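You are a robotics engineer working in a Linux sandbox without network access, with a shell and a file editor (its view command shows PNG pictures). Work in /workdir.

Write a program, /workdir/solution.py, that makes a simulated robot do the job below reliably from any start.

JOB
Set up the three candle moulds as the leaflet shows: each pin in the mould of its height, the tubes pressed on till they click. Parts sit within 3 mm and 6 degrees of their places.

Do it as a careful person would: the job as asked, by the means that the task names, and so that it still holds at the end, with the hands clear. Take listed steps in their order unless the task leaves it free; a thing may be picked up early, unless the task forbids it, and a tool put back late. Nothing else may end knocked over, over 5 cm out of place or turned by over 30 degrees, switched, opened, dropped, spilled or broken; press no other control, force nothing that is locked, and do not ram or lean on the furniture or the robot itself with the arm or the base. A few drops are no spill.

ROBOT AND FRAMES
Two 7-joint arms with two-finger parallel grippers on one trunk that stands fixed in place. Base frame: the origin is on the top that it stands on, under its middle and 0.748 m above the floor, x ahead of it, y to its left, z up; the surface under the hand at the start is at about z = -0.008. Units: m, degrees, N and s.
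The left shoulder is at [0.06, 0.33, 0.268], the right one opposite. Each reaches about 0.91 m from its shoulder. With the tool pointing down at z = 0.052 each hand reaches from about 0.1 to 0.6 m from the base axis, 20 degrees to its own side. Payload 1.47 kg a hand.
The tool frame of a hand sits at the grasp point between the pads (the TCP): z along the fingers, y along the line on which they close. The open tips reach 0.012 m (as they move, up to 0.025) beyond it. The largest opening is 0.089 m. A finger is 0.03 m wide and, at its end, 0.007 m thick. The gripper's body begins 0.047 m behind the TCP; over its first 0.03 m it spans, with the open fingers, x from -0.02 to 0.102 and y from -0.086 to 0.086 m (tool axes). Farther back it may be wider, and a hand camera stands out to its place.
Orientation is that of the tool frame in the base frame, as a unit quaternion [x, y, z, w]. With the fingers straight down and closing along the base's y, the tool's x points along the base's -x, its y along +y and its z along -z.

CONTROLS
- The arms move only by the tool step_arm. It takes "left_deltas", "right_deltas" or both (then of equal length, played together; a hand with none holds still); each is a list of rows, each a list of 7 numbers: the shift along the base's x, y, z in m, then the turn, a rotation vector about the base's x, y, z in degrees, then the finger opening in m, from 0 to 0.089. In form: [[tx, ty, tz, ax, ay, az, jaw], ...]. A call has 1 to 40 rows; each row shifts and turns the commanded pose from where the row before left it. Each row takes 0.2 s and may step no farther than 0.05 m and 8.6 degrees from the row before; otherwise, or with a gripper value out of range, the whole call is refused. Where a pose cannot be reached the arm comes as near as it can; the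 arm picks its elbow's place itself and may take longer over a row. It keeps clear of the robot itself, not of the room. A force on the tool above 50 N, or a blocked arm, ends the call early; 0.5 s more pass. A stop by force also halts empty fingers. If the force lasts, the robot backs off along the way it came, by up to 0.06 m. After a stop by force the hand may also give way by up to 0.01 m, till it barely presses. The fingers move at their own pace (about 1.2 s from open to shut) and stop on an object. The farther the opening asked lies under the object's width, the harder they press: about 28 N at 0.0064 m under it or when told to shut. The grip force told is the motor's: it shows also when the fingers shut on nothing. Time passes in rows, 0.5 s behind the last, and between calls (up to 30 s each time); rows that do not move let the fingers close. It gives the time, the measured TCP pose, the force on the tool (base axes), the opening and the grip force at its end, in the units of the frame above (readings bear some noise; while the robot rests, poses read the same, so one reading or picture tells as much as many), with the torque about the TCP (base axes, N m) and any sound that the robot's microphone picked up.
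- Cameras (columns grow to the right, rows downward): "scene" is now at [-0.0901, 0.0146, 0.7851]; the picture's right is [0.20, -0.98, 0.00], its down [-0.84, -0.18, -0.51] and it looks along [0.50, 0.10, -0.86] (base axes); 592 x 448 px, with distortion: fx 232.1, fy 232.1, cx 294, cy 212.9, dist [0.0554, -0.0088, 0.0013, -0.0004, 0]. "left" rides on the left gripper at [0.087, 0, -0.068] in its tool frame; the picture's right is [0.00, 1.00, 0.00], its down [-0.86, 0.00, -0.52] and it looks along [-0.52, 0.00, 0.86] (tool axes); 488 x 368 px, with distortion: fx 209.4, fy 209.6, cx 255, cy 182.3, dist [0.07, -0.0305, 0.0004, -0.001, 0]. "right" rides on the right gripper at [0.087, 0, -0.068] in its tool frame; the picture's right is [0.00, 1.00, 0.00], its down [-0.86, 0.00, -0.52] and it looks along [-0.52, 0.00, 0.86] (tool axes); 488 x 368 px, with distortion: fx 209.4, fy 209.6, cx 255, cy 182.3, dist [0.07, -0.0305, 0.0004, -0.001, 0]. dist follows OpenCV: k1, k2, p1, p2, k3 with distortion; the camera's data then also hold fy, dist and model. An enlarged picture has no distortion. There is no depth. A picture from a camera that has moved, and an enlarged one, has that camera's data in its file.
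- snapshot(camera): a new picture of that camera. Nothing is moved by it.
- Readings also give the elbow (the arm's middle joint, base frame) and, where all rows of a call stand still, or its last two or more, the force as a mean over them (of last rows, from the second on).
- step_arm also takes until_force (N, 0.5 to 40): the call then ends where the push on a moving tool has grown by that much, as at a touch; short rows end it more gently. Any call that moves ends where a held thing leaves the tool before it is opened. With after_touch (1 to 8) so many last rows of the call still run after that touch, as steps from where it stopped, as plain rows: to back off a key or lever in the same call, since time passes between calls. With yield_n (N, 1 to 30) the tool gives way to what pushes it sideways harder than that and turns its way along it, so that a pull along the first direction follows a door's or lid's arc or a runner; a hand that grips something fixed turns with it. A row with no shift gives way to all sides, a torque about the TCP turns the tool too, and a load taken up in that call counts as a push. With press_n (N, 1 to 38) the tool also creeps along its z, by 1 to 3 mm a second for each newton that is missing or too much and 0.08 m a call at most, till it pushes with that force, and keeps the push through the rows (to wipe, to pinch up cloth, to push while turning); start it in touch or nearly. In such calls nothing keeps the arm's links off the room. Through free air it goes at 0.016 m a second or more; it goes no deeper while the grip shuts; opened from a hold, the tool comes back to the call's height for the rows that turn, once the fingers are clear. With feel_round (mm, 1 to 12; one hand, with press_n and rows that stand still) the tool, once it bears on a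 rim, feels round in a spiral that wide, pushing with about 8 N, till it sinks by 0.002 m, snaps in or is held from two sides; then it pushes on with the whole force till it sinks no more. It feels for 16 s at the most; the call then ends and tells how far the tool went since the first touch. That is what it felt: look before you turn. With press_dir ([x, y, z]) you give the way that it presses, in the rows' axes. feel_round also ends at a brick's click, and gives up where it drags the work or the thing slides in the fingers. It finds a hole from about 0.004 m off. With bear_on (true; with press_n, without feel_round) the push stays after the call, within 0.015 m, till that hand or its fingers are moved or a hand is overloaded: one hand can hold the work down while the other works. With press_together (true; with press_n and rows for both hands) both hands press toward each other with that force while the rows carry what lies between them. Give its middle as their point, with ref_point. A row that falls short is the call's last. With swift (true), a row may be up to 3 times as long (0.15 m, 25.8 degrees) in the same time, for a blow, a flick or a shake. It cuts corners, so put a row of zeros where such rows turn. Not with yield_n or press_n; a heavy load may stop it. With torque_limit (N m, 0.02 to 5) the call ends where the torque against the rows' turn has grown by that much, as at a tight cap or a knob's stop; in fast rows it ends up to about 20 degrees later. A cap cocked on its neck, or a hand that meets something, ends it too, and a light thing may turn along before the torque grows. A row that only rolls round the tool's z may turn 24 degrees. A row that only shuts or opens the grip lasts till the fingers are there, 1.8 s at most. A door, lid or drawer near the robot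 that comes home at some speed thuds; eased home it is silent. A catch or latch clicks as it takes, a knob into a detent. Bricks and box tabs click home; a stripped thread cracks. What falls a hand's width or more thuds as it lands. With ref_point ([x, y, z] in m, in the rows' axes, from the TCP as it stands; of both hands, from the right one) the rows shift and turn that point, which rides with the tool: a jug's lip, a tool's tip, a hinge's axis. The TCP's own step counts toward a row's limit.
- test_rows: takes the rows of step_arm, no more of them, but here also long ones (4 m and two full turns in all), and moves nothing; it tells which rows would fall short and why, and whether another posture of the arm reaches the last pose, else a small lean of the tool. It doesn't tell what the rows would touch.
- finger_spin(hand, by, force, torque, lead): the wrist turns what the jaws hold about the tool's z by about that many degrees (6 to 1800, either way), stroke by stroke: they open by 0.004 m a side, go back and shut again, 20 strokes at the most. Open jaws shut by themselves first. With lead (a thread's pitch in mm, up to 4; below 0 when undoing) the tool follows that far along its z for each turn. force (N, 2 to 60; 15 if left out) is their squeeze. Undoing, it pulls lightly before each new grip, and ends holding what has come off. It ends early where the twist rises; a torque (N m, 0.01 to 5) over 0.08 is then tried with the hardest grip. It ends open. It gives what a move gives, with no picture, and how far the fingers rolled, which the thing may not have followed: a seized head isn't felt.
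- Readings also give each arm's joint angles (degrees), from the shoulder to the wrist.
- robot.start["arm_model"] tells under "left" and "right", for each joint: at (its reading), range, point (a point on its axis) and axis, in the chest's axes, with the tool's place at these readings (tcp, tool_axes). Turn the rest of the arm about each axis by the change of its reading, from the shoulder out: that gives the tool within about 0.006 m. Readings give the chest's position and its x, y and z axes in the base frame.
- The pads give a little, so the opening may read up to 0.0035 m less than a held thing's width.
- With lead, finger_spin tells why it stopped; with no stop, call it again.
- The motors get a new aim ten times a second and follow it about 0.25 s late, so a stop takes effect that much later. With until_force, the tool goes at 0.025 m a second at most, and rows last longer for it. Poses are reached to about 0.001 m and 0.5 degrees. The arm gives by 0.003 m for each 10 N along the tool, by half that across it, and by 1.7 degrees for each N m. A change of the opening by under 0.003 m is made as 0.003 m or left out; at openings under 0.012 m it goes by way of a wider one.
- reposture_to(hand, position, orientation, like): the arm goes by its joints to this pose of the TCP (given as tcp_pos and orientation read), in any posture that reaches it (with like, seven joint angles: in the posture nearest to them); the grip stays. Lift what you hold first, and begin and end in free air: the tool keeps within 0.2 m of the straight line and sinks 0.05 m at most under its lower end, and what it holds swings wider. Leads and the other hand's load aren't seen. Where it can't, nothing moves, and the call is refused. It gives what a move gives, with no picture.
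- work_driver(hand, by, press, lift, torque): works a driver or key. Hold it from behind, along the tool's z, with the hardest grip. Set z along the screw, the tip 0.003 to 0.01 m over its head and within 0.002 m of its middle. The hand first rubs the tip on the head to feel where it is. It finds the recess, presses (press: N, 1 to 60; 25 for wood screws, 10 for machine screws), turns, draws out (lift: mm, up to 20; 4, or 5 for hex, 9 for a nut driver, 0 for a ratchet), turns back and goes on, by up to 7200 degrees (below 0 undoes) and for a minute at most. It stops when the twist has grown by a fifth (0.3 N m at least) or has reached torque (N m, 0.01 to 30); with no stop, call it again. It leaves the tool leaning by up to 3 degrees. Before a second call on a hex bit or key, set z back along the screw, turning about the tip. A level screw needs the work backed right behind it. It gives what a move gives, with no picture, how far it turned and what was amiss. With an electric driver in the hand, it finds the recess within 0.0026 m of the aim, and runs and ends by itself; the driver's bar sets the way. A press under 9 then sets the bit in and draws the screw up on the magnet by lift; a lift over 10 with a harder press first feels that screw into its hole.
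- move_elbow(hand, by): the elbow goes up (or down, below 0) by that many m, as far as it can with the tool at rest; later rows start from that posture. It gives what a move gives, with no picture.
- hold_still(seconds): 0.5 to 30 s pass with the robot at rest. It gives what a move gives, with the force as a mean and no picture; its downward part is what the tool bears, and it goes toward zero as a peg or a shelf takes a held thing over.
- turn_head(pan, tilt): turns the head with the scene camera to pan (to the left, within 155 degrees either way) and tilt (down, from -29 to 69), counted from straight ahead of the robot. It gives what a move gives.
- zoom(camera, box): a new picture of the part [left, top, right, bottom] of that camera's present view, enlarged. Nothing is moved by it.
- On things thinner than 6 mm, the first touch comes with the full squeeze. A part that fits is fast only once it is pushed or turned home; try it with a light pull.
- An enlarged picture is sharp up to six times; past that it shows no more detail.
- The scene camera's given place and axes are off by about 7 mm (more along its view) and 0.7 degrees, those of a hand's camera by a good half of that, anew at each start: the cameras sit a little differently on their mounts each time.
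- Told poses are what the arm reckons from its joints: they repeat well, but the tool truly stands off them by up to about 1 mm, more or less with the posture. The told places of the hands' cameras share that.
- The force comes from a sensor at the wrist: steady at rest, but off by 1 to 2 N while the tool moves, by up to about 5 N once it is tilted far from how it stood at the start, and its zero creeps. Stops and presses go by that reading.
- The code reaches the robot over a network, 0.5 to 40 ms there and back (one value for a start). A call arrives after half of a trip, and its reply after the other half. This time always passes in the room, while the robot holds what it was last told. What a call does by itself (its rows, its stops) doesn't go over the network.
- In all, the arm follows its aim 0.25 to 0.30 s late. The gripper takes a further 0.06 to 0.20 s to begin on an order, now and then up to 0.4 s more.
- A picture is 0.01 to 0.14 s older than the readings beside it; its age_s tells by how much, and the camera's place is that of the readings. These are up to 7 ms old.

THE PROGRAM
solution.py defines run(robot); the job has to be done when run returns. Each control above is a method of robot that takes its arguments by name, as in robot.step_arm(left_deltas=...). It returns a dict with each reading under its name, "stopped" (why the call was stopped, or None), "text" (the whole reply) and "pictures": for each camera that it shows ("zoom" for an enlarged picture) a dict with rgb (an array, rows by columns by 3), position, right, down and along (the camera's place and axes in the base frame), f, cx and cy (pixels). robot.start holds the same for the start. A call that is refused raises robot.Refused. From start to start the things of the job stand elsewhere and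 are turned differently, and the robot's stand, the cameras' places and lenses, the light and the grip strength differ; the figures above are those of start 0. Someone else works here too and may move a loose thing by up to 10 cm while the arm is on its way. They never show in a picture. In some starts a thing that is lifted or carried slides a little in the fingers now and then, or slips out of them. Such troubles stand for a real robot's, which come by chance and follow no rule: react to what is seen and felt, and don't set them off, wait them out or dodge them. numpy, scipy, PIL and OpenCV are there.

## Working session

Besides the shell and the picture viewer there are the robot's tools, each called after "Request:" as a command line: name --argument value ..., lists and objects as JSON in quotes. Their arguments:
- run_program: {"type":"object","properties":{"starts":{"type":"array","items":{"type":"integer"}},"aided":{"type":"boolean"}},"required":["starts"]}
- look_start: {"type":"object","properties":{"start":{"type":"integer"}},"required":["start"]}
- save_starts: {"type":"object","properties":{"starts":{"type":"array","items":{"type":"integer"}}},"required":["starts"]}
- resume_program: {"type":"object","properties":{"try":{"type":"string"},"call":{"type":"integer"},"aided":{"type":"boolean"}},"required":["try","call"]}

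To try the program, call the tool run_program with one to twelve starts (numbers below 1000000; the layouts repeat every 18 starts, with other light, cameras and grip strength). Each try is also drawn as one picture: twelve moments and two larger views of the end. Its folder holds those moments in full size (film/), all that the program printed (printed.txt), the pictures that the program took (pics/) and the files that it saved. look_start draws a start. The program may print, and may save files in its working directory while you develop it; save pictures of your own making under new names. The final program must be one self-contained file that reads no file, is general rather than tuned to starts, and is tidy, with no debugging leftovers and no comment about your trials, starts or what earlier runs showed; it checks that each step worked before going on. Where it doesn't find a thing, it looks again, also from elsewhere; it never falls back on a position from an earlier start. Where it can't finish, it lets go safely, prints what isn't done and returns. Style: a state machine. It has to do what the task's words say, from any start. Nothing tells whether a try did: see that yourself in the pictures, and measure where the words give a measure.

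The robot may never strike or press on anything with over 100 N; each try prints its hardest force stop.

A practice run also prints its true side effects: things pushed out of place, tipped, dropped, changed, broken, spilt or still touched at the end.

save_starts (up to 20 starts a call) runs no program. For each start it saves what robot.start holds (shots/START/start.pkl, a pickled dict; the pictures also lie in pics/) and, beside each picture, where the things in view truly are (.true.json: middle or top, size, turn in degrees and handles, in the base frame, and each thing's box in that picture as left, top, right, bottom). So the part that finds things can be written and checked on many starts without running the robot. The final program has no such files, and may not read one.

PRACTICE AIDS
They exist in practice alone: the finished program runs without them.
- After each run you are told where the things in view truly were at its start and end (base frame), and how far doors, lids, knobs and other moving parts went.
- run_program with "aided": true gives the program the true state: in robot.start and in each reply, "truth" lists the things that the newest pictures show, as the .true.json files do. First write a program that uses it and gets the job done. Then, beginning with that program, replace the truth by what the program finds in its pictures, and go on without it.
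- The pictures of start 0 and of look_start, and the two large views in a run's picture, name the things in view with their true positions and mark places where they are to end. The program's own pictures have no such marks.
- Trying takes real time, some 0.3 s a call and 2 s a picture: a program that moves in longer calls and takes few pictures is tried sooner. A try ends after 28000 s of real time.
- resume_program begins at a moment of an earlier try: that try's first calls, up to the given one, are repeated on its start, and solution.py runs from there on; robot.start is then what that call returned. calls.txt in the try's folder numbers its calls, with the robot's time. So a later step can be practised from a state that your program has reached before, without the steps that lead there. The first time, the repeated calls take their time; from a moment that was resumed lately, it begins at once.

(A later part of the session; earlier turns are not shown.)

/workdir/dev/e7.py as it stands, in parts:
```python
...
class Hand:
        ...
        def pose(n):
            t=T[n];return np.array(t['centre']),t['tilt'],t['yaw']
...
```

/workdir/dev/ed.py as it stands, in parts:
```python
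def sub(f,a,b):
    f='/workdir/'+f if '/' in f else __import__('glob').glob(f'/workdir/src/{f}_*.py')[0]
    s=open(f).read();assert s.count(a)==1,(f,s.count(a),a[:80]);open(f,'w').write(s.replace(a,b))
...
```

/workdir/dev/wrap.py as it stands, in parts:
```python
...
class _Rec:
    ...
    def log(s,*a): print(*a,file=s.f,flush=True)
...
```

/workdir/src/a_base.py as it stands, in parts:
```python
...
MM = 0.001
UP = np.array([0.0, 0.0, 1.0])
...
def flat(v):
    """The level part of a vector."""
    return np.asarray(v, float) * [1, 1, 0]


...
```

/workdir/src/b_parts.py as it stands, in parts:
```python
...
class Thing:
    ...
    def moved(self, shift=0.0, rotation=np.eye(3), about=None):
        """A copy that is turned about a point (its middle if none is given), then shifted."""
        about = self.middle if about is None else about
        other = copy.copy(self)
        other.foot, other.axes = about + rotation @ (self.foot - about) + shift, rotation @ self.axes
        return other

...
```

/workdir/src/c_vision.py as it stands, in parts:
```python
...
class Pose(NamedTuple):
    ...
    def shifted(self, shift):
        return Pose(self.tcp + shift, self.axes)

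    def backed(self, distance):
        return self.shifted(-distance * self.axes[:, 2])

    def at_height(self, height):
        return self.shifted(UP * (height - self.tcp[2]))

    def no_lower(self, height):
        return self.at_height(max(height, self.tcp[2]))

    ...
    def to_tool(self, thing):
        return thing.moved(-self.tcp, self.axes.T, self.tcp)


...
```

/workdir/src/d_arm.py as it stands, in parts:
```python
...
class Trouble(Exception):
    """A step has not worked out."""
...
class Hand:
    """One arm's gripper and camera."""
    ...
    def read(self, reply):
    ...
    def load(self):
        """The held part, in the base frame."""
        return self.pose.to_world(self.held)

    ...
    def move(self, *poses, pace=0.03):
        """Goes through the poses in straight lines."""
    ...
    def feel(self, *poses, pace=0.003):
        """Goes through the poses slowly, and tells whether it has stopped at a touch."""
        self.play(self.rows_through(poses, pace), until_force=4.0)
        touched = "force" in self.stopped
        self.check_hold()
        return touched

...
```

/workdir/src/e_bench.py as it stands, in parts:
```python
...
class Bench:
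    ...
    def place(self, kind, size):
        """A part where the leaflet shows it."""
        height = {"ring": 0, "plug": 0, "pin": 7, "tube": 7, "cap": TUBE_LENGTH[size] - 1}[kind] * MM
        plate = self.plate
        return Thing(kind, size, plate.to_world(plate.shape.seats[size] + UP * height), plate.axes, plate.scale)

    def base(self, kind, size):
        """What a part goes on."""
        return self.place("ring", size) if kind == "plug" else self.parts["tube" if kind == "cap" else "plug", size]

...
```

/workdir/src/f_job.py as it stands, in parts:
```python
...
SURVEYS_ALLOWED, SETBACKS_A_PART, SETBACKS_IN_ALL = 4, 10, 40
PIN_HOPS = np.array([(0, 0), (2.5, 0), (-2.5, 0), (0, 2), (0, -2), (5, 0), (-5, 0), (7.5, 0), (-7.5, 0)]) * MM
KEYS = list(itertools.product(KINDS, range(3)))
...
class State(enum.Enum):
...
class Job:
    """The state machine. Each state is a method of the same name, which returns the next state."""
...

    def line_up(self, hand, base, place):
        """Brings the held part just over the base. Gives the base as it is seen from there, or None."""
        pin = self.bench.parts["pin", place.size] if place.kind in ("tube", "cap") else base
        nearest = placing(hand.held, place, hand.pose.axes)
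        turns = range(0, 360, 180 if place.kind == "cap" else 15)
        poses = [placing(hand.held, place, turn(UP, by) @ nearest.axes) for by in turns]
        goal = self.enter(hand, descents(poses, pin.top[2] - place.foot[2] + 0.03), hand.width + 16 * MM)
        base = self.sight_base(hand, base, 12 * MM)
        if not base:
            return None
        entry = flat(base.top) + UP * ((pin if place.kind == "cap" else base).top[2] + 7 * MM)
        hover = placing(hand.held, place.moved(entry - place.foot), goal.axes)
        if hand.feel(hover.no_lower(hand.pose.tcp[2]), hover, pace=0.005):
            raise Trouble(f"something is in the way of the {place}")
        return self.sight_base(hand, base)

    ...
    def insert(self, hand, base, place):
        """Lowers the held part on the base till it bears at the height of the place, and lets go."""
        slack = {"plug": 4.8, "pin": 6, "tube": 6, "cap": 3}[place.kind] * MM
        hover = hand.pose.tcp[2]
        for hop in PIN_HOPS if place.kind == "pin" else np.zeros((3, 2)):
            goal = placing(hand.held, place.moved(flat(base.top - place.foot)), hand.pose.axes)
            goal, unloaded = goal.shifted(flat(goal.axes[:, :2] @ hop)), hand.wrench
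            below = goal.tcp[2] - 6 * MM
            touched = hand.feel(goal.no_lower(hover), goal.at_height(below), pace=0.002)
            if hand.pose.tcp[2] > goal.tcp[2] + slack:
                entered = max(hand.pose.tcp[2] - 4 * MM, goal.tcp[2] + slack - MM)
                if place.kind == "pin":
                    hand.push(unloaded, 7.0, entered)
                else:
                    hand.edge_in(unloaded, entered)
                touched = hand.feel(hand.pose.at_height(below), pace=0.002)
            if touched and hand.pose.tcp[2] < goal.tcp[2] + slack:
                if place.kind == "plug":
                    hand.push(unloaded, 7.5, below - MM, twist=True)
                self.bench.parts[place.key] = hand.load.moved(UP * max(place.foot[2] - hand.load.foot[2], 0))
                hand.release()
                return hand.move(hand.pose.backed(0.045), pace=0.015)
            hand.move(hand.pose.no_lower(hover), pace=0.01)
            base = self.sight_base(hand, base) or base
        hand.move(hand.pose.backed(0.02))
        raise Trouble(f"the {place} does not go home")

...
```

```bash
cd /workdir && ls runs | tail -20; cat runs/051_start209/printed.txt; cat runs/051_start211/printed.txt; cat dev/L; cat dev/wrap.py; cat build.sh
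```

```text
050_start151
050_start152
050_start153
050_start154
050_start155
050_start156
050_start157
051_start200
051_start201
051_start202
051_start203
051_start204
051_start205
051_start206
051_start207
051_start208
051_start209
051_start210
051_start211
052_start209
Setback in MOUNT: the large pin does not go home.
Setback in LET_GO: something is in the way of the large pin.
Setback in PICK: the large pin is not in this stand.
All three moulds are set up.
Setback in MOUNT: the large pin slipped out of the left hand.
Setback in PICK: the fingers did not get round the large pin.
Setback in PICK: the large pin is not where it was.
All three moulds are set up.
#!/bin/sh
# dev/L RUN FROM TO : log lines between two call numbers
awk -v a=$2 -v b=$3 '{if($1 ~ /^#/){n=substr($1,2)+0} if(n>=a&&n<=b&&!($2=="zoom"&&NF==3))print}' $(ls -d /workdir/runs/*$1 | tail -1)/log.txt | sed 's/  */ /g; s/\[ /[/g; s/, / /g' | cut -c1-${4:-170}


# ======================= development wrapper (never part of the final program)
import pickle as _pk, traceback as _tb, time as _time
np.set_printoptions(precision=1, suppress=True, linewidth=200)
_NAME={'plug':'%s mould plug','tube':'%s mould tube','cap':'%s centring cap','pin':'%s wick pin'}
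def _name(k,i): return _NAME[k]%(('short','medium','long') if k=='pin' else SIZES)[i] if k in _NAME else 'mould plate' if k=='plate' else ''
_FAULTS=globals().get('FAULTS')
def R_M(s): return s.state=='MOUNT' and s.job.key[0]=='cap'
class _Rec:
    def __init__(s,robot):
        s.r=robot;s.start=robot.start;s.Refused=robot.Refused;s.f=open('log.txt','w');s.calls=[];s.T={};s.t=0;s.n=0;s.job=None;s.state='';s.quiet=False;s.note(robot.start)
    def log(s,*a): print(*a,file=s.f,flush=True)
    def note(s,r):
        t=r.get('truth')
        if t: s.T.update({x['name']:dict(x,n=s.n) for x in (t['things'] if isinstance(t,dict) else t)})
    def pack(s,r):
        r=dict(r);r['pictures']={c:dict(p,rgb=cv2.imencode('.png',p['rgb'])[1]) for c,p in r.get('pictures',{}).items()};return r
    def err(s,t):
        if t is None: return 'None'
        x=s.T.get(_name(*t.key));o=f'{t} {t.middle/MM} tilt {angle(t.axis,UP):.1f} sc {t.score:.2f}'
        if x and x['n']>=s.n-1:
            o+=f" err {(t.middle-x['centre'])/MM} ttilt {x['tilt']}"
            if t.kind=='cap': o+=f" spinerr {wrap(heading(t.axes[:,0])-x['yaw'],180):.1f}"
        return o
    def __getattr__(s,m):
        def call(**k):
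            s.n+=1
            try: r=(_FAULTS and _FAULTS(s,m,k)) or getattr(s.r,m)(**k)
            except s.Refused as e:
                s.calls.append((m,k,str(e)));s.log(f'  #{s.n} REFUSED',m,np.round(k.get('position',0),3).tolist(),np.round(k.get('like',0)),e);raise
            s.calls.append((m,k,s.pack(r) if m=='zoom' else {a:b for a,b in r.items() if a!='pictures'}));s.note(r);s.t=r.get('time_s',s.t)
            h=k.get('hand') or k.get('camera') or ('left' if 'left_deltas' in k else 'right' if 'right_deltas' in k else s.job.hand.side)
            known=('tcp_pos','orientation','wrist_force','moment','grip_width','gripper_force','joint angles','elbow','chest','head pan','pictures','text','truth','time_s','stopped','joints allow','mean force','stops so','of its own')
            x={a:b for a,b in r.items() if not any(q in a for q in known)} or ''
            if m=='zoom': s.log(f'  #{s.n} zoom',h[0],x)
            else: s.log(f"  #{s.n} {s.t}",h[0],m[:4]+'?'*('until_force' in k),np.array(r[h+'_tcp_pos'])/MM,'yaw %.0f'%heading(Rotation.from_quat(r[h+'_orientation']).as_matrix()[:,0]),np.round(r[h+'_joint angles']).astype(int) if m[0]=='r' else '','F',r[h+'_wrist_force'],r[h+'_moment'] if R_M(s) else '','w %.1f/%.0f'%(r[h+'_grip_width']/MM,r[h+'_gripper_force']),'TOUCH' if 'changed by as' in (r['stopped'] or '') else (r['stopped'] or '')[11:85],x)
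            return r
        return call
def run(robot):
    R=_Rec(robot)
    def hook(owner,name,after=None,before=None):
        f=owner[name] if isinstance(owner,dict) else getattr(owner,name)
        f=getattr(f,'orig',f)
        def g(*a,**k):
            if before: before(*a,**k)
            r=f(*a,**k)
            if after: after(r,*a,**k)
            return r
        g.orig=f
        if isinstance(owner,dict): owner[name]=g
        else: setattr(owner,name,g)
    def enter(j,n): R.state=n;n!='CHOOSE' and R.log('==',n,j.key,'t',R.t,'cpu %.0f'%_time.process_time())
    for st in State:
        if st is not State.DONE: hook(Job,st.name.lower(),before=lambda j,n=st.name:enter(j,n))
    hook(Bench,'sight',lambda r,b,t,*a,**k:R.quiet or R.log('    sight',R.err(r) if r else f'{t} NOT SEEN','moved',(r.middle-t.middle)/MM if r else ''))
    hook(globals(),'sight_load',lambda r,h,v:R.log('    load',R.err(h.load),'in tool',h.held.foot/MM,np.degrees(h.held.axis[:2])))
    hook(globals(),'standing_pin',lambda r,*a:(r.score>.12 or R.state=='MOUNT') and R.log('    pin',R.err(r)))
    hook(Bench,'candidates',lambda r,b,keys,*a:[R.log('    cand',R.err(p),'new' if b.is_new(p) else '') for k in keys for p in [q for q in r if q.key==k][:1 if len(keys)>1 else 5]])
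    hook(Bench,'study',lambda r,b,t,v:(setattr(R,'quiet',False),R.log('    study',R.err(r))),before=lambda *a:setattr(R,'quiet',True))
    hook(Bench,'move_plate',lambda r,b,p:R.log('    plate',R.err(p),'yaw %.1f scale %.3f table %.1f'%(heading(p.axes[:,0]),p.scale,b.table/MM),[(x['size'][0]/.28,x['foot_top_z'],x['yaw']) for n,x in R.T.items() if n=='mould plate']))
    hook(Job,'calibrate',lambda r,j,h:R.log('    mount error',h.mount_error[:3]/MM,np.degrees(h.mount_error[3:])))
    hook(Job,'best_grasp',lambda r,j,p:R.state=='PICK' and r[1] and R.log('    grasp cost %.2f spare %.0f'%(r[0],(r[2].opening-r[2].width)/MM)))
    hook(Hand,'release',before=lambda h:R.log('    release %.1f high'%((h.load.foot[2]-R.job.bench.place(*h.held.key).foot[2])/MM)))
    globals()['print']=lambda *a,**k:(__import__('builtins').print(*a,**k) if k else (__import__('builtins').print(f'[{R.n}]',*a),R.log('PRINT',*a),(lambda e:e is None or isinstance(e,Trouble) or R.log('UNEXPECTED',_tb.format_exc()))(__import__('sys').exc_info()[1])))
    try:
        R.job=Job(R);R.job.run()
        if R.T:
            R.note(robot.snapshot(camera='scene'));p=R.T['mould plate'];s=p['size'][0]/.28;A=attitude(p['yaw']);out=[]
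            for k,i in KEYS:
                x=R.T.get(_name(k,i))
                if x: out.append(f"{k}{i}{((np.array(x['centre'])-p['centre'])@A/MM-[(i-1)*92*s,0,0])[:2].round().astype(int)}z{(x['foot_top_z'][0]-p['foot_top_z'][0])/MM-s*(10+dict(plug=0,pin=7,tube=7,cap=TUBE_LENGTH[i]-1)[k]):.0f}t{x['tilt']}"+(f"y{wrap(x['yaw']-p['yaw'],180):.0f}" if k=='cap' else ''))
            R.log('END',*out)
    except Exception:
        R.log(_tb.format_exc());print('CRASH',_tb.format_exc()[-600:])
    finally:
        _pk.dump(dict(start=R.pack(robot.start),calls=R.calls),open('rec.pkl','wb'))
#!/bin/sh
# ./build.sh        -> final program ; ./build.sh dev [faults file] -> with logging wrapper
cd /workdir; if [ "$1" = dev ]; then cat src/*.py $2 dev/wrap.py > solution.py; else cat src/*.py > solution.py; fi; python3 -c "import ast;ast.parse(open('solution.py').read())"
```

```bash
cd /workdir && grep -n "PRINT\|^== .*pin" runs/052_start209/log.txt | head -40; ls runs/052_start209
```

```text
calls.txt
film
film.png
pics
printed.txt
solution.pygrep: runs/052_start209/log.txt: No such file or directory
```

```bash
cd /workdir && cat runs/052_start209/printed.txt | cut -c1-400; cat runs/052_start209/solution.py | tail -20; grep -n "" runs/051_start209/calls.txt | sed -n 1,5p | cut -c1-250; wc -l runs/051_start209/calls.txt; cat dev/f_drop3.py
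```

```text
tcp [342.8 151.4 163.3] tips 138.74727321205657 w 0.004
[([0.34, 0.149, 0.096], 5, -104.0, [0.047, 0.145])] [([0.343, 0.153, 0.019], 0, -106.0, [0.008, 0.03])]
    def withdraw(self):
        for hand in self.hands:
            self.park(hand)
        return State.DONE


def run(robot):
    Job(robot).run()

def mk(robot,side='left',jaw=None):
    np.set_printoptions(precision=1,suppress=True,linewidth=200)
    robot.start.setdefault('pictures',{}).update(robot.snapshot(camera=side)['pictures'])
    h=Hand(robot,side);h.jaw=h.width if jaw is None else jaw;return h
def tr(robot,name,side='left'):
    t=robot.snapshot(camera=side)['truth'];t=t['things'] if isinstance(t,dict) else t
    return [(x['centre'],x['tilt'],x['yaw'],x['foot_top_z']) for x in t if name in x['name']]
def st(h): print('%.1f'%(h.pose.tcp[2]/MM),h.wrench[0],'%.2f'%h.wrench[1][2],h.stopped[20:80],end='; ')
def run(robot):
    h=mk(robot);print('tcp',h.pose.tcp/MM,'tips',(h.pose.tcp[2]-finger_reach(h.width))/MM,'w',h.width)
    print(tr(robot,'long wick'),tr(robot,'large mould plug'))
1:1 1.0 s step_arm
2:2 1.7 s step_arm
3:3 2.6 s step_arm
4:4 7.4 s reposture_to
5:5 8.2 s step_arm
598 runs/051_start209/calls.txt

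_RNG=None;_DONE=set();DROP_P=dict(plug=.15,pin=.6,tube=.15,cap=.2)
def FAULTS(R,m,k):
    global _RNG
    if _RNG is None: _RNG=np.random.default_rng(int(R.start['left_tcp_pos'][0]*1e4+R.start['pictures']['left']['f']*100))
    j=R.job;h=j.hand
    if m=='step_arm' and R.state=='MOUNT' and j.key[0]=='cap' and not h.held and h.squeeze>10 and 'yaw' not in _DONE:
        _DONE.add('yaw');a=_RNG.choice([-8,8,3])
        R.r.step_arm(**{h.side+'_deltas':[[0,0,0,0,0,float(a),0.]]*3});R.log('FAULT cap turned',3*a);return
    if m!='reposture_to' or R.state!='MOUNT' or k['hand']!=j.hand.side or not j.hand.held or j.key in _DONE: return
    if length(flat(h.pose.tcp-k['position']))<.1 or length(flat(j.bench.place(*j.key).foot-k['position']))>.03 or k['position'][2]>.26: return
    _DONE.add(j.key)
    if _RNG.uniform()>DROP_P[j.key[0]]: return
    f=_RNG.uniform(.3,1.2);f=min(f,1);q=h.joints*(1-f)+f*np.radians(k['like']);p=h.arm.forward(q)[0]
    R.r.reposture_to(hand=h.side,position=p.tcp.tolist(),like=np.degrees(q).tolist(),orientation=Rotation.from_matrix(p.axes).as_quat().tolist())
    R.r.step_arm(**{h.side+'_deltas':[[0]*6+[h.width+.012]]})
    R.log('FAULT drop',j.key,p.tcp/MM)
    return R.r.step_arm(**{h.side+'_deltas':[[0]*6+[h.jaw]]})
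```

```bash
cd /workdir && cat dev/ed.py && python - <<'EOF'
exec(open('dev/ed.py').read())
sub('f', "PIN_HOPS = np.array([(0, 0), (2.5, 0),", "PIN_HOPS = np.array([(0, 0), (0, 0), (2.5, 0),")
sub('f', '''    def line_up(self, hand, base, place):
''', '''    def gauge(self, hand, base):
        """Feels, on the base beside its hole, how far the held pin has slid in the fingers. Ends just over the base."""
        touch = hand.pose.shifted(base.top + 7.5 * MM * flat(hand.pose.axes[:, 1]) - hand.load.foot)
        over = touch.shifted(UP * 0.025).no_lower(hand.pose.tcp[2] + 3 * MM)
        hand.move(hand.pose.at_height(over.tcp[2]), pace=0.01)
        hand.move(over)
        if not hand.feel(touch.shifted(-UP * 0.015), pace=0.002):
            raise Trouble(f"the {hand.held} does not meet the {base}")
        hand.held = hand.pose.to_tool(hand.load.moved(UP * (base.top - hand.load.foot)))
        hand.move(hand.pose.shifted(UP * 7 * MM))

    def line_up(self, hand, base, place):
''')
sub('f', '''            raise Trouble(f"something is in the way of the {place}")
''', '''            if place.kind != "pin":
                raise Trouble(f"something is in the way of the {place}")
            self.gauge(hand, base)
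''')
sub('f', '''        hover = hand.pose.tcp[2]
        for hop in PIN_HOPS if place.kind == "pin" else np.zeros((3, 2)):
''', '''        for attempt, hop in enumerate(PIN_HOPS if place.kind == "pin" else np.zeros((3, 2))):
''')
sub('f', '''            below = goal.tcp[2] - 6 * MM
''', '''            hover, below = hand.pose.tcp[2], goal.tcp[2] - 6 * MM
''')
sub('f', '''            hand.move(hand.pose.no_lower(hover), pace=0.01)
''', '''            hand.move(hand.pose.no_lower(hover), pace=0.01)
            if place.kind == "pin" and not attempt:
                self.gauge(hand, base)
''')
EOF
./build.sh && python dev/lint.py; ./build.sh dev
```

```text
def sub(f,a,b):
    f='/workdir/'+f if '/' in f else __import__('glob').glob(f'/workdir/src/{f}_*.py')[0]
    s=open(f).read();assert s.count(a)==1,(f,s.count(a),a[:80]);open(f,'w').write(s.replace(a,b))
def between(f,a,z,b):
    """replace from the start of a up to (not including) z"""
    f='/workdir/'+f if '/' in f else __import__('glob').glob(f'/workdir/src/{f}_*.py')[0]
    s=open(f).read();assert s.count(a)==1,(f,s.count(a),a[:80]);i=s.index(a);j=s.index(z,i+1) if z else len(s);open(f,'w').write(s[:i]+b+s[j:])
attrs never read set()
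unknown attrs set()
long lines [] total 1975
```

Request:
run_program --starts '[209,211]' --aided true

```text
start 209: the program ran to its end; ended at 910 s after 501 calls; force stops 0; side effects: none; picture: runs/053_start209/film.png
truly, at the start (base frame, m): mould plate middle [0.254, 0.184, 0.006], turned -19.0 degrees; small mould plug middle [0.375, 0.44, 0.013], turned -97.0 degrees; short wick pin middle [0.261, 0.382, 0.036], turned -97.0 degrees; small centring cap middle [0.28, -0.238, 0.009], turned -91.0 degrees; medium mould plug middle [0.366, 0.36, 0.013], turned -97.0 degrees; medium wick pin middle [0.277, 0.524, 0.044], turned -97.0 degrees; medium centring cap middle [0.282, -0.162, 0.009], turned -91.0 degrees; large mould plug middle [0.385, 0.519, 0.013], turned -97.0 degrees; long wick pin middle [0.266, 0.452, 0.051], turned -97.0 degrees; large centring cap middle [0.284, -0.086, 0.009], turned -91.0 degrees; small mould tube middle [0.446, -0.32, 0.015], turned -67.0 degrees; medium mould tube middle [0.388, -0.088, 0.035], turned -91.0 degrees; large mould tube middle [0.386, -0.165, 0.043], turned -91.0 degrees; leaflet middle [0.594, 0.194, 0.131], turned -86.0 degrees; yellow t-shirt middle [0.58, -0.26, 0.032], its own corners (two of the hem, then the upper outer ends) [[0.483, -0.29, 0.001], [0.575, -0.295, -0.001], [0.647, -0.334, 0.002], [0.548, -0.164, -0.001]], the middle of its top edge [0.676, -0.222, 0.009], 23% lying open; tube tray middle [0.334, -0.163, 0.004], turned -91.0 degrees
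truly, at the end (base frame, m): mould plate middle [0.254, 0.184, 0.006], turned -19.0 degrees; small mould plug middle [0.165, 0.215, 0.019], turned 151.0 degrees; short wick pin middle [0.165, 0.215, 0.049], turned -105.0 degrees; small centring cap middle [0.165, 0.214, 0.066], turned 161.0 degrees; medium mould plug middle [0.254, 0.185, 0.019], turned -105.0 degrees; medium centring cap middle [0.254, 0.186, 0.081], turned -19.0 degrees; large mould plug middle [0.343, 0.154, 0.019], turned -105.0 degrees; long wick pin middle [0.343, 0.154, 0.064], turned -100.0 degrees; large centring cap middle [0.343, 0.154, 0.096], turned -19.0 degrees; small mould tube middle [0.165, 0.215, 0.041], turned -156.0 degrees; medium mould tube middle [0.254, 0.185, 0.049], turned -105.0 degrees; large mould tube middle [0.343, 0.154, 0.056], turned -91.0 degrees; plug tray middle [0.329, 0.445, 0.008], turned -97.0 degrees; creased cotton square middle [0.473, 0.907, 0.138], its own corners [[0.298, 1.06, 0.14], [0.287, 0.794, 0.138], [0.631, 0.769, 0.141], [0.642, 1.035, 0.139]], 100% lying open; iron middle [0.12, 0.917, 0.209], turned -91.0 degrees
[500] All three moulds are set up.

start 211: the program ran to its end; ended at 841 s after 465 calls; force stops 0; side effects: none; picture: runs/053_start211/film.png
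truly, at the start (base frame, m): mould plate middle [0.285, 0.103, 0.002], turned -153.0 degrees; small mould plug middle [0.411, 0.404, 0.009], turned -83.0 degrees; short wick pin middle [0.313, 0.321, 0.032], turned -83.0 degrees; small centring cap middle [0.32, -0.279, 0.005], turned -90.0 degrees; medium mould plug middle [0.42, 0.325, 0.009], turned -83.0 degrees; medium centring cap middle [0.32, -0.195, 0.005], turned -90.0 degrees; large mould plug middle [0.402, 0.484, 0.009], turned -83.0 degrees; long wick pin middle [0.302, 0.39, 0.047], turned -83.0 degrees; large centring cap middle [0.321, -0.11, 0.005], turned -90.0 degrees; small mould tube middle [0.388, -0.352, 0.011], turned 93.0 degrees; medium mould tube middle [0.411, -0.111, 0.032], turned -90.0 degrees; large mould tube middle [0.416, -0.235, 0.022], turned -14.0 degrees; tube tray middle [0.365, -0.195, 0.0], turned -90.0 degrees; yellow t-shirt middle [0.613, -0.287, 0.028], its own corners (two of the hem, then the upper outer ends) [[0.517, -0.318, -0.003], [0.609, -0.322, -0.005], [0.681, -0.359, -0.002], [0.58, -0.192, -0.005]], the middle of its top edge [0.708, -0.247, 0.004], 23% lying open; leaflet middle [0.625, 0.153, 0.126], turned -90.0 degrees
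truly, at the end (base frame, m): mould plate middle [0.285, 0.103, 0.002], turned -153.0 degrees; small mould plug middle [0.37, 0.145, 0.015], turned -75.0 degrees; short wick pin middle [0.37, 0.145, 0.045], turned -85.0 degrees; small centring cap middle [0.37, 0.146, 0.062], turned 27.0 degrees; medium mould plug middle [0.286, 0.103, 0.015], turned 0.0 degrees; medium centring cap middle [0.286, 0.103, 0.077], turned -153.0 degrees; large mould plug middle [0.201, 0.06, 0.015], turned 30.0 degrees; long wick pin middle [0.202, 0.06, 0.061], turned -102.0 degrees; large centring cap middle [0.201, 0.061, 0.093], turned -152.0 degrees; small mould tube middle [0.37, 0.145, 0.037], turned -91.0 degrees; medium mould tube middle [0.286, 0.103, 0.045], turned -120.0 degrees; large mould tube middle [0.201, 0.06, 0.053], turned -53.0 degrees; plug tray middle [0.364, 0.399, 0.004], turned -83.0 degrees; creased cotton square middle [0.483, 0.878, 0.134], its own corners [[0.305, 1.028, 0.136], [0.299, 0.762, 0.134], [0.644, 0.743, 0.137], [0.65, 1.009, 0.135]], 100% lying open; iron middle [0.13, 0.881, 0.215], turned -90.0 degrees; ironing board middle [0.479, 0.879, -0.308], turned 0.0 degrees
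[464] All three moulds are set up.
```

```bash
cd /workdir && cat > dev/f_slide.py <<'EOF'

_take=Hand.take;_RNG=[]
def _slid(self,part,width):
    if part.kind!='pin' or part.lies: return _take(self,part,width)
    if not _RNG: _RNG.append(np.random.default_rng(int(abs(self.pose.tcp[0])*1e5)))
    d=_RNG[0].choice([6,9,12,14,15,-8])*MM
    self.move(self.pose.backed(d))
    ok=_take(self,part,width)
    if ok: self.held=self.held.moved([0,0,-d])
    self.robot.log('FAULT slide',part.key,d/MM)
    return ok
Hand.take=_slid
_gauge=Job.gauge
def _g(self,hand,base):
    z=hand.held.foot[2];self.hand.robot.log('GAUGE start');_gauge(self,hand,base);hand.robot.log('GAUGE',(hand.held.foot[2]-z)/MM)
Job.gauge=_g
_choose=Job.choose
def _c(self):
    if all(('pin',i) in self.bench.mounted for i in range(3)): return State.WITHDRAW
    return _choose(self)
Job.choose=_c
EOF
./build.sh dev dev/f_slide.py; python dev/span.py 2>&1 | head -3; cat dev/span.py; ls runs/051_start211/pics | head; cat runs/051_start211/pics/$(ls runs/051_start211/pics | grep json | sed -n 10p)
```

```text
Traceback (most recent call last):
  File "/workdir/dev/span.py", line 3, in <module>
    d=f'/workdir/runs/{sys.argv[1]}';t0,t1=map(float,sys.argv[2:4]);ev=int(sys.argv[4]) if len(sys.argv)>4 else 1
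"""python dev/span.py RUN T0 T1 [every] -> /tmp/m.png : the program's zoom pictures between two robot times"""
import sys,glob,cv2,numpy as np
d=f'/workdir/runs/{sys.argv[1]}';t0,t1=map(float,sys.argv[2:4]);ev=int(sys.argv[4]) if len(sys.argv)>4 else 1
z=sorted(glob.glob(d+'/pics/*_zoom.png'),key=lambda f:int(f.split('/')[-1].split('_')[0]))
c=[l.split() for l in open(d+'/calls.txt') if l.split()[-1]=='zoom'];T=[]
print(len(z),len(c))
for f,l in [(f,l) for f,l in zip(z,c) if t0<=float(l[1])<=t1][::ev][:30]:
    im=cv2.resize(cv2.imread(f),(268,202),interpolation=cv2.INTER_AREA);cv2.putText(im,f'#{l[0]} {float(l[1]):.0f}s',(3,14),0,0.5,(255,0,255),2);T.append(im)
while len(T)%6: T.append(T[0]*0)
cv2.imwrite('/tmp/m.png',np.vstack([np.hstack(T[i:i+6]) for i in range(0,len(T),6)]))
000_left.json
000_left.png
000_right.json
000_right.png
000_scene.json
000_scene.png
009_zoom.json
009_zoom.png
013_zoom.json
013_zoom.png
{"position": [0.2052, 0.0659, 0.1432], "right": [-0.4054, 0.9141, 0.0012], "down": [0.7839, 0.347, 0.5149], "along": [0.4703, 0.2097, -0.8573], "f": 413.7, "cx": 240.2, "cy": 177.4, "age_s": 0.02}
```

Request:
run_program --starts '[212,213,214,215]' --aided true

```text
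start 212: the program ran to its end; ended at 599 s after 352 calls; force stops 0; side effects: none; picture: runs/054_start212/film.png
truly, at the start (base frame, m): mould plate middle [0.238, 0.073, 0.0], turned -6.0 degrees; small mould plug middle [0.32, 0.391, 0.006], turned -96.0 degrees; small centring cap middle [0.24, -0.253, 0.003], turned -90.0 degrees; medium mould plug middle [0.312, 0.315, 0.006], turned -96.0 degrees; medium centring cap middle [0.24, -0.175, 0.003], turned -90.0 degrees; large mould plug middle [0.328, 0.467, 0.006], turned -96.0 degrees; large centring cap middle [0.24, -0.097, 0.003], turned -90.0 degrees; small mould tube middle [0.348, -0.324, 0.008], turned -108.0 degrees; medium mould tube middle [0.334, -0.097, 0.028], turned -90.0 degrees; large mould tube middle [0.296, -0.243, 0.018], turned 158.0 degrees; leaflet middle [0.543, 0.105, 0.124], turned -91.0 degrees; yellow t-shirt middle [0.541, -0.263, 0.026], its own corners (two of the hem, then the upper outer ends) [[0.445, -0.297, -0.005], [0.537, -0.299, -0.007], [0.61, -0.334, -0.004], [0.505, -0.169, -0.007]], the middle of its top edge [0.635, -0.222, 0.002], 23% lying open; tube tray middle [0.287, -0.175, -0.003], turned -90.0 degrees
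truly, at the end (base frame, m): mould plate middle [0.238, 0.073, 0.0], turned -6.0 degrees; small mould plug middle [0.149, 0.082, 0.012], turned -166.0 degrees; small centring cap middle [0.24, -0.253, 0.003], turned -90.0 degrees; medium mould plug middle [0.238, 0.073, 0.012], turned -90.0 degrees; medium centring cap middle [0.24, -0.175, 0.003], turned -90.0 degrees; large mould plug middle [0.327, 0.064, 0.012], turned -44.0 degrees; long wick pin middle [0.328, 0.065, 0.055], turned -105.0 degrees; large centring cap middle [0.24, -0.097, 0.003], turned -90.0 degrees; small mould tube middle [0.348, -0.324, 0.008], turned -108.0 degrees; medium mould tube middle [0.334, -0.097, 0.028], turned -90.0 degrees; large mould tube middle [0.296, -0.243, 0.018], turned 158.0 degrees; plug tray middle [0.276, 0.396, 0.001], turned -96.0 degrees; creased cotton square middle [0.387, 0.899, 0.132], its own corners [[0.207, 1.045, 0.133], [0.206, 0.779, 0.132], [0.551, 0.767, 0.135], [0.551, 1.033, 0.133]], 100% lying open; ironing board middle [0.384, 0.9, -0.31], turned 1.0 degrees
[307] Setback in VERIFY: the large pin is not in its place.
[351] Not done: small tube, medium tube, large tube, small cap, medium cap, large cap.

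start 213: the program ran to its end; ended at 1394 s after 610 calls; force stops 0; side effects: none; picture: runs/054_start213/film.png
truly, at the start (base frame, m): mould plate middle [0.34, 0.112, 0.006], turned -16.0 degrees; small mould plug middle [0.423, 0.361, 0.013], turned -102.0 degrees; short wick pin middle [0.304, 0.316, 0.035], turned -102.0 degrees; small centring cap middle [0.259, -0.279, 0.009], turned -96.0 degrees; medium mould plug middle [0.406, 0.284, 0.013], turned -102.0 degrees; medium centring cap middle [0.267, -0.199, 0.009], turned -96.0 degrees; large mould plug middle [0.44, 0.437, 0.013], turned -102.0 degrees; long wick pin middle [0.321, 0.381, 0.05], turned -102.0 degrees; large centring cap middle [0.276, -0.12, 0.009], turned -96.0 degrees; small mould tube middle [0.387, -0.268, 0.019], turned -5.0 degrees; medium mould tube middle [0.372, -0.13, 0.035], turned -96.0 degrees; large mould tube middle [0.363, -0.209, 0.042], turned -96.0 degrees; yellow t-shirt middle [0.558, -0.327, 0.032], its own corners (two of the hem, then the upper outer ends) [[0.458, -0.347, 0.001], [0.549, -0.361, -0.001], [0.617, -0.407, 0.002], [0.535, -0.228, -0.001]], the middle of its top edge [0.656, -0.298, 0.009], 23% lying open; leaflet middle [0.609, 0.058, 0.131], turned -95.0 degrees; tube tray middle [0.315, -0.204, 0.003], turned -96.0 degrees
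truly, at the end (base frame, m): mould plate middle [0.34, 0.112, 0.006], turned -16.0 degrees; small mould plug middle [0.251, 0.137, 0.019], turned -150.0 degrees; short wick pin middle [0.252, 0.136, 0.048], turned -103.0 degrees; small centring cap middle [0.259, -0.279, 0.009], turned -96.0 degrees; medium mould plug middle [0.34, 0.112, 0.018], turned -76.0 degrees; medium wick pin middle [0.342, 0.113, 0.056], turned -105.0 degrees; medium centring cap middle [0.267, -0.199, 0.009], turned -96.0 degrees; large mould plug middle [0.429, 0.087, 0.019], turned -44.0 degrees; long wick pin middle [0.431, 0.087, 0.063], turned -82.0 degrees; large centring cap middle [0.276, -0.12, 0.009], turned -96.0 degrees; small mould tube middle [0.387, -0.268, 0.019], turned -5.0 degrees; medium mould tube middle [0.372, -0.13, 0.035], turned -96.0 degrees; large mould tube middle [0.363, -0.209, 0.042], turned -96.0 degrees; iron middle [0.212, 0.889, 0.219], turned -97.0 degrees; plug tray middle [0.381, 0.36, 0.008], turned -100.0 degrees; creased cotton square middle [0.563, 0.846, 0.138], its own corners [[0.404, 1.014, 0.14], [0.367, 0.751, 0.138], [0.707, 0.692, 0.141], [0.743, 0.956, 0.139]], 100% lying open
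truly, parts that move: iron heat dial turns from 0 (shut) to 270 (open) degrees: 0 at the start, 0 to 0 on the way, 0 at the end
[268] Setback in MOUNT: the medium pin does not go home.
[281] Setback in LET_GO: the medium pin does not meet the small stand.
[319] Setback in PICK: the medium pin is not in this stand.
[359] Setback in PICK: the fingers did not get round the medium pin.
[376] Setback in PICK: the fingers did not get round the medium pin.
[384] Setback in PICK: the medium pin is not where it was.
[551] Setback in FIND: the medium pin is not to be seen.
[609] Not done: small tube, medium tube, large tube, small cap, medium cap, large cap.

start 214: the program ran to its end; ended at 424 s after 252 calls; force stops 0; side effects: none; picture: runs/054_start214/film.png
truly, at the start (base frame, m): mould plate middle [0.373, 0.104, 0.004], turned 153.0 degrees; small mould plug middle [0.439, 0.343, 0.01], turned -99.0 degrees; short wick pin middle [0.332, 0.295, 0.03], turned -99.0 degrees; small centring cap middle [0.292, -0.34, 0.007], turned -97.0 degrees; medium mould plug middle [0.427, 0.271, 0.01], turned -99.0 degrees; medium centring cap middle [0.301, -0.26, 0.007], turned -97.0 degrees; large mould plug middle [0.45, 0.414, 0.01], turned -99.0 degrees; long wick pin middle [0.343, 0.356, 0.044], turned -99.0 degrees; large centring cap middle [0.311, -0.179, 0.007], turned -97.0 degrees; small mould tube middle [0.468, -0.335, 0.012], turned -27.0 degrees; medium mould tube middle [0.4, -0.19, 0.03], turned -97.0 degrees; large mould tube middle [0.39, -0.271, 0.037], turned -97.0 degrees; yellow t-shirt middle [0.582, -0.385, 0.03], its own corners (two of the hem, then the upper outer ends) [[0.482, -0.405, -0.001], [0.573, -0.42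, -0.002], [0.641, -0.465, 0.0], [0.559, -0.287, -0.003]], the middle of its top edge [0.68, -0.357, 0.007], 23% lying open; leaflet middle [0.642, 0.114, 0.129], turned -99.0 degrees; tube tray middle [0.346, -0.265, 0.002], turned -97.0 degrees
truly, at the end (base frame, m): mould plate middle [0.373, 0.104, 0.004], turned 153.0 degrees; small mould plug middle [0.45, 0.066, 0.015], turned -105.0 degrees; short wick pin middle [0.449, 0.067, 0.042], turned -72.0 degrees; small centring cap middle [0.292, -0.34, 0.007], turned -97.0 degrees; medium mould plug middle [0.374, 0.104, 0.015], turned -91.0 degrees; medium wick pin middle [0.374, 0.103, 0.049], turned -94.0 degrees; medium centring cap middle [0.301, -0.26, 0.007], turned -97.0 degrees; large mould plug middle [0.297, 0.142, 0.015], turned 178.0 degrees; long wick pin middle [0.3, 0.141, 0.056], turned -93.0 degrees; large centring cap middle [0.311, -0.179, 0.007], turned -97.0 degrees; small mould tube middle [0.468, -0.335, 0.012], turned -27.0 degrees; medium mould tube middle [0.4, -0.19, 0.03], turned -97.0 degrees; large mould tube middle [0.39, -0.271, 0.037], turned -97.0 degrees; iron middle [0.238, 0.831, 0.216], turned -97.0 degrees; creased cotton square middle [0.588, 0.787, 0.137], its own corners [[0.429, 0.956, 0.138], [0.392, 0.693, 0.136], [0.732, 0.634, 0.139], [0.769, 0.897, 0.137]], 100% lying open; plug tray middle [0.397, 0.349, 0.005], turned -99.0 degrees
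[251] Not done: small tube, medium tube, large tube, small cap, medium cap, large cap.

start 215: the program ran to its end; ended at 493 s after 268 calls; force stops 0; side effects: none; picture: runs/054_start215/film.png
truly, at the start (base frame, m): mould plate middle [0.227, 0.076, -0.002], turned 10.0 degrees; small mould plug middle [0.361, 0.349, 0.005], turned -100.0 degrees; small centring cap middle [0.234, -0.295, 0.001], turned -96.0 degrees; medium mould plug middle [0.347, 0.273, 0.005], turned -100.0 degrees; medium centring cap middle [0.243, -0.216, 0.001], turned -96.0 degrees; large mould plug middle [0.375, 0.426, 0.005], turned -100.0 degrees; large centring cap middle [0.252, -0.136, 0.001], turned -96.0 degrees; small mould tube middle [0.352, -0.324, 0.011], turned -175.0 degrees; medium mould tube middle [0.344, -0.147, 0.027], turned -96.0 degrees; large mould tube middle [0.335, -0.226, 0.034], turned -96.0 degrees; leaflet middle [0.558, 0.055, 0.123], turned -91.0 degrees; yellow t-shirt middle [0.526, -0.33, 0.024], its own corners (two of the hem, then the upper outer ends) [[0.427, -0.355, -0.007], [0.519, -0.365, -0.008], [0.589, -0.407, -0.006], [0.499, -0.233, -0.009]], the middle of its top edge [0.623, -0.297, 0.001], 23% lying open; tube tray middle [0.289, -0.221, -0.004], turned -96.0 degrees
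truly, at the end (base frame, m): mould plate middle [0.227, 0.076, -0.002], turned 10.0 degrees; small mould plug middle [0.137, 0.059, 0.011], turned 75.0 degrees; small centring cap middle [0.234, -0.295, 0.001], turned -96.0 degrees; medium mould plug middle [0.228, 0.076, 0.011], turned -78.0 degrees; medium wick pin middle [0.229, 0.076, 0.048], turned -132.0 degrees; medium centring cap middle [0.243, -0.216, 0.001], turned -96.0 degrees; large mould plug middle [0.318, 0.092, 0.011], turned -31.0 degrees; long wick pin middle [0.316, 0.092, 0.055], turned -94.0 degrees; large centring cap middle [0.252, -0.136, 0.001], turned -96.0 degrees; small mould tube middle [0.352, -0.324, 0.011], turned -175.0 degrees; medium mould tube middle [0.344, -0.147, 0.027], turned -96.0 degrees; large mould tube middle [0.335, -0.226, 0.034], turned -96.0 degrees; creased cotton square middle [0.476, 0.841, 0.131], its own corners [[0.309, 1.002, 0.132], [0.285, 0.737, 0.13], [0.627, 0.695, 0.134], [0.652, 0.96, 0.131]], 100% lying open; plug tray middle [0.316, 0.357, 0.0], turned -100.0 degrees; iron middle [0.124, 0.868, 0.209], turned -94.0 degrees; ironing board middle [0.473, 0.842, -0.311], turned -4.0 degrees
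[267] Not done: small tube, medium tube, large tube, small cap, medium cap, large cap.
```

```bash
cd /workdir; for s in 212 213 214 215; do echo "--- $s"; grep -n "FAULT\|GAUGE\|PRINT\|release.*high\|^== MOUNT ('pin" runs/054_start$s/log.txt | tail -n +4 | cut -c1-120; done
```

```text
--- 212
271:FAULT slide ('pin', 1) 9.0
273:== MOUNT ('pin', 1) t 325.4 cpu 55
288:GAUGE start
293:GAUGE 8.575186423824904
298:    release 0.5 high
332:FAULT slide ('pin', 0) 9.0
334:== MOUNT ('pin', 0) t 384.9 cpu 61
352:GAUGE start
357:GAUGE 8.184676484765827
362:    release 0.4 high
395:FAULT slide ('pin', 2) 14.0
397:== MOUNT ('pin', 2) t 452.5 cpu 67
416:GAUGE start
421:GAUGE 13.550853012426353
463:    release -1.6 high
473:PRINT Setback in VERIFY: the large pin is not in its place.
512:    release 124.0 high
516:== MOUNT ('pin', 2) t 570.9 cpu 85
528:    release -0.1 high
542:PRINT Not done: small tube, medium tube, large tube, small cap, medium cap, large cap.
--- 213
252:FAULT slide ('pin', 0) 14.0
254:== MOUNT ('pin', 0) t 306.0 cpu 50
269:GAUGE start
274:GAUGE 12.896653997546109
279:    release 0.8 high
310:FAULT slide ('pin', 1) 14.0
312:== MOUNT ('pin', 1) t 353.5 cpu 54
327:GAUGE start
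332:GAUGE 13.447190392754035
410:PRINT Setback in MOUNT: the medium pin does not go home.
422:GAUGE start
428:    release -19.4 high
431:PRINT Setback in LET_GO: the medium pin does not meet the small stand.
451:FAULT slide ('pin', 2) 9.0
453:== MOUNT ('pin', 2) t 470.3 cpu 58
468:GAUGE start
473:GAUGE 8.639116634622052
478:    release 0.5 high
500:PRINT Setback in PICK: the medium pin is not in this stand.
559:PRINT Setback in PICK: the fingers did not get round the medium pin.
586:PRINT Setback in PICK: the fingers did not get round the medium pin.
599:PRINT Setback in PICK: the medium pin is not where it was.
823:PRINT Setback in FIND: the medium pin is not to be seen.
888:    release 114.4 high
892:== MOUNT ('pin', 1) t 1365.7 cpu 479
903:    release -0.3 high
917:PRINT Not done: small tube, medium tube, large tube, small cap, medium cap, large cap.
--- 214
251:FAULT slide ('pin', 0) 6.0
253:== MOUNT ('pin', 0) t 296.0 cpu 49
268:GAUGE start
273:GAUGE 5.3323572995127995
278:    release 0.7 high
309:FAULT slide ('pin', 1) 14.0
311:== MOUNT ('pin', 1) t 344.4 cpu 53
326:GAUGE start
331:GAUGE 12.482621437466937
336:    release 0.4 high
365:FAULT slide ('pin', 2) 9.0
367:== MOUNT ('pin', 2) t 389.6 cpu 58
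382:GAUGE start
387:GAUGE 7.910084005856244
392:    release 0.8 high
406:PRINT Not done: small tube, medium tube, large tube, small cap, medium cap, large cap.
--- 215
253:FAULT slide ('pin', 0) 9.0
255:== MOUNT ('pin', 0) t 324.5 cpu 50
274:GAUGE start
279:GAUGE 7.603820610323053
284:    release 0.7 high
314:FAULT slide ('pin', 1) 15.0
316:== MOUNT ('pin', 1) t 390.1 cpu 55
331:GAUGE start
336:GAUGE 13.933646261564444
341:    release 0.4 high
373:FAULT slide ('pin', 2) 6.0
375:== MOUNT ('pin', 2) t 447.3 cpu 60
394:GAUGE start
399:GAUGE 5.914746393948733
404:    release 0.5 high
417:PRINT Not done: small tube, medium tube, large tube, small cap, medium cap, large cap.
```

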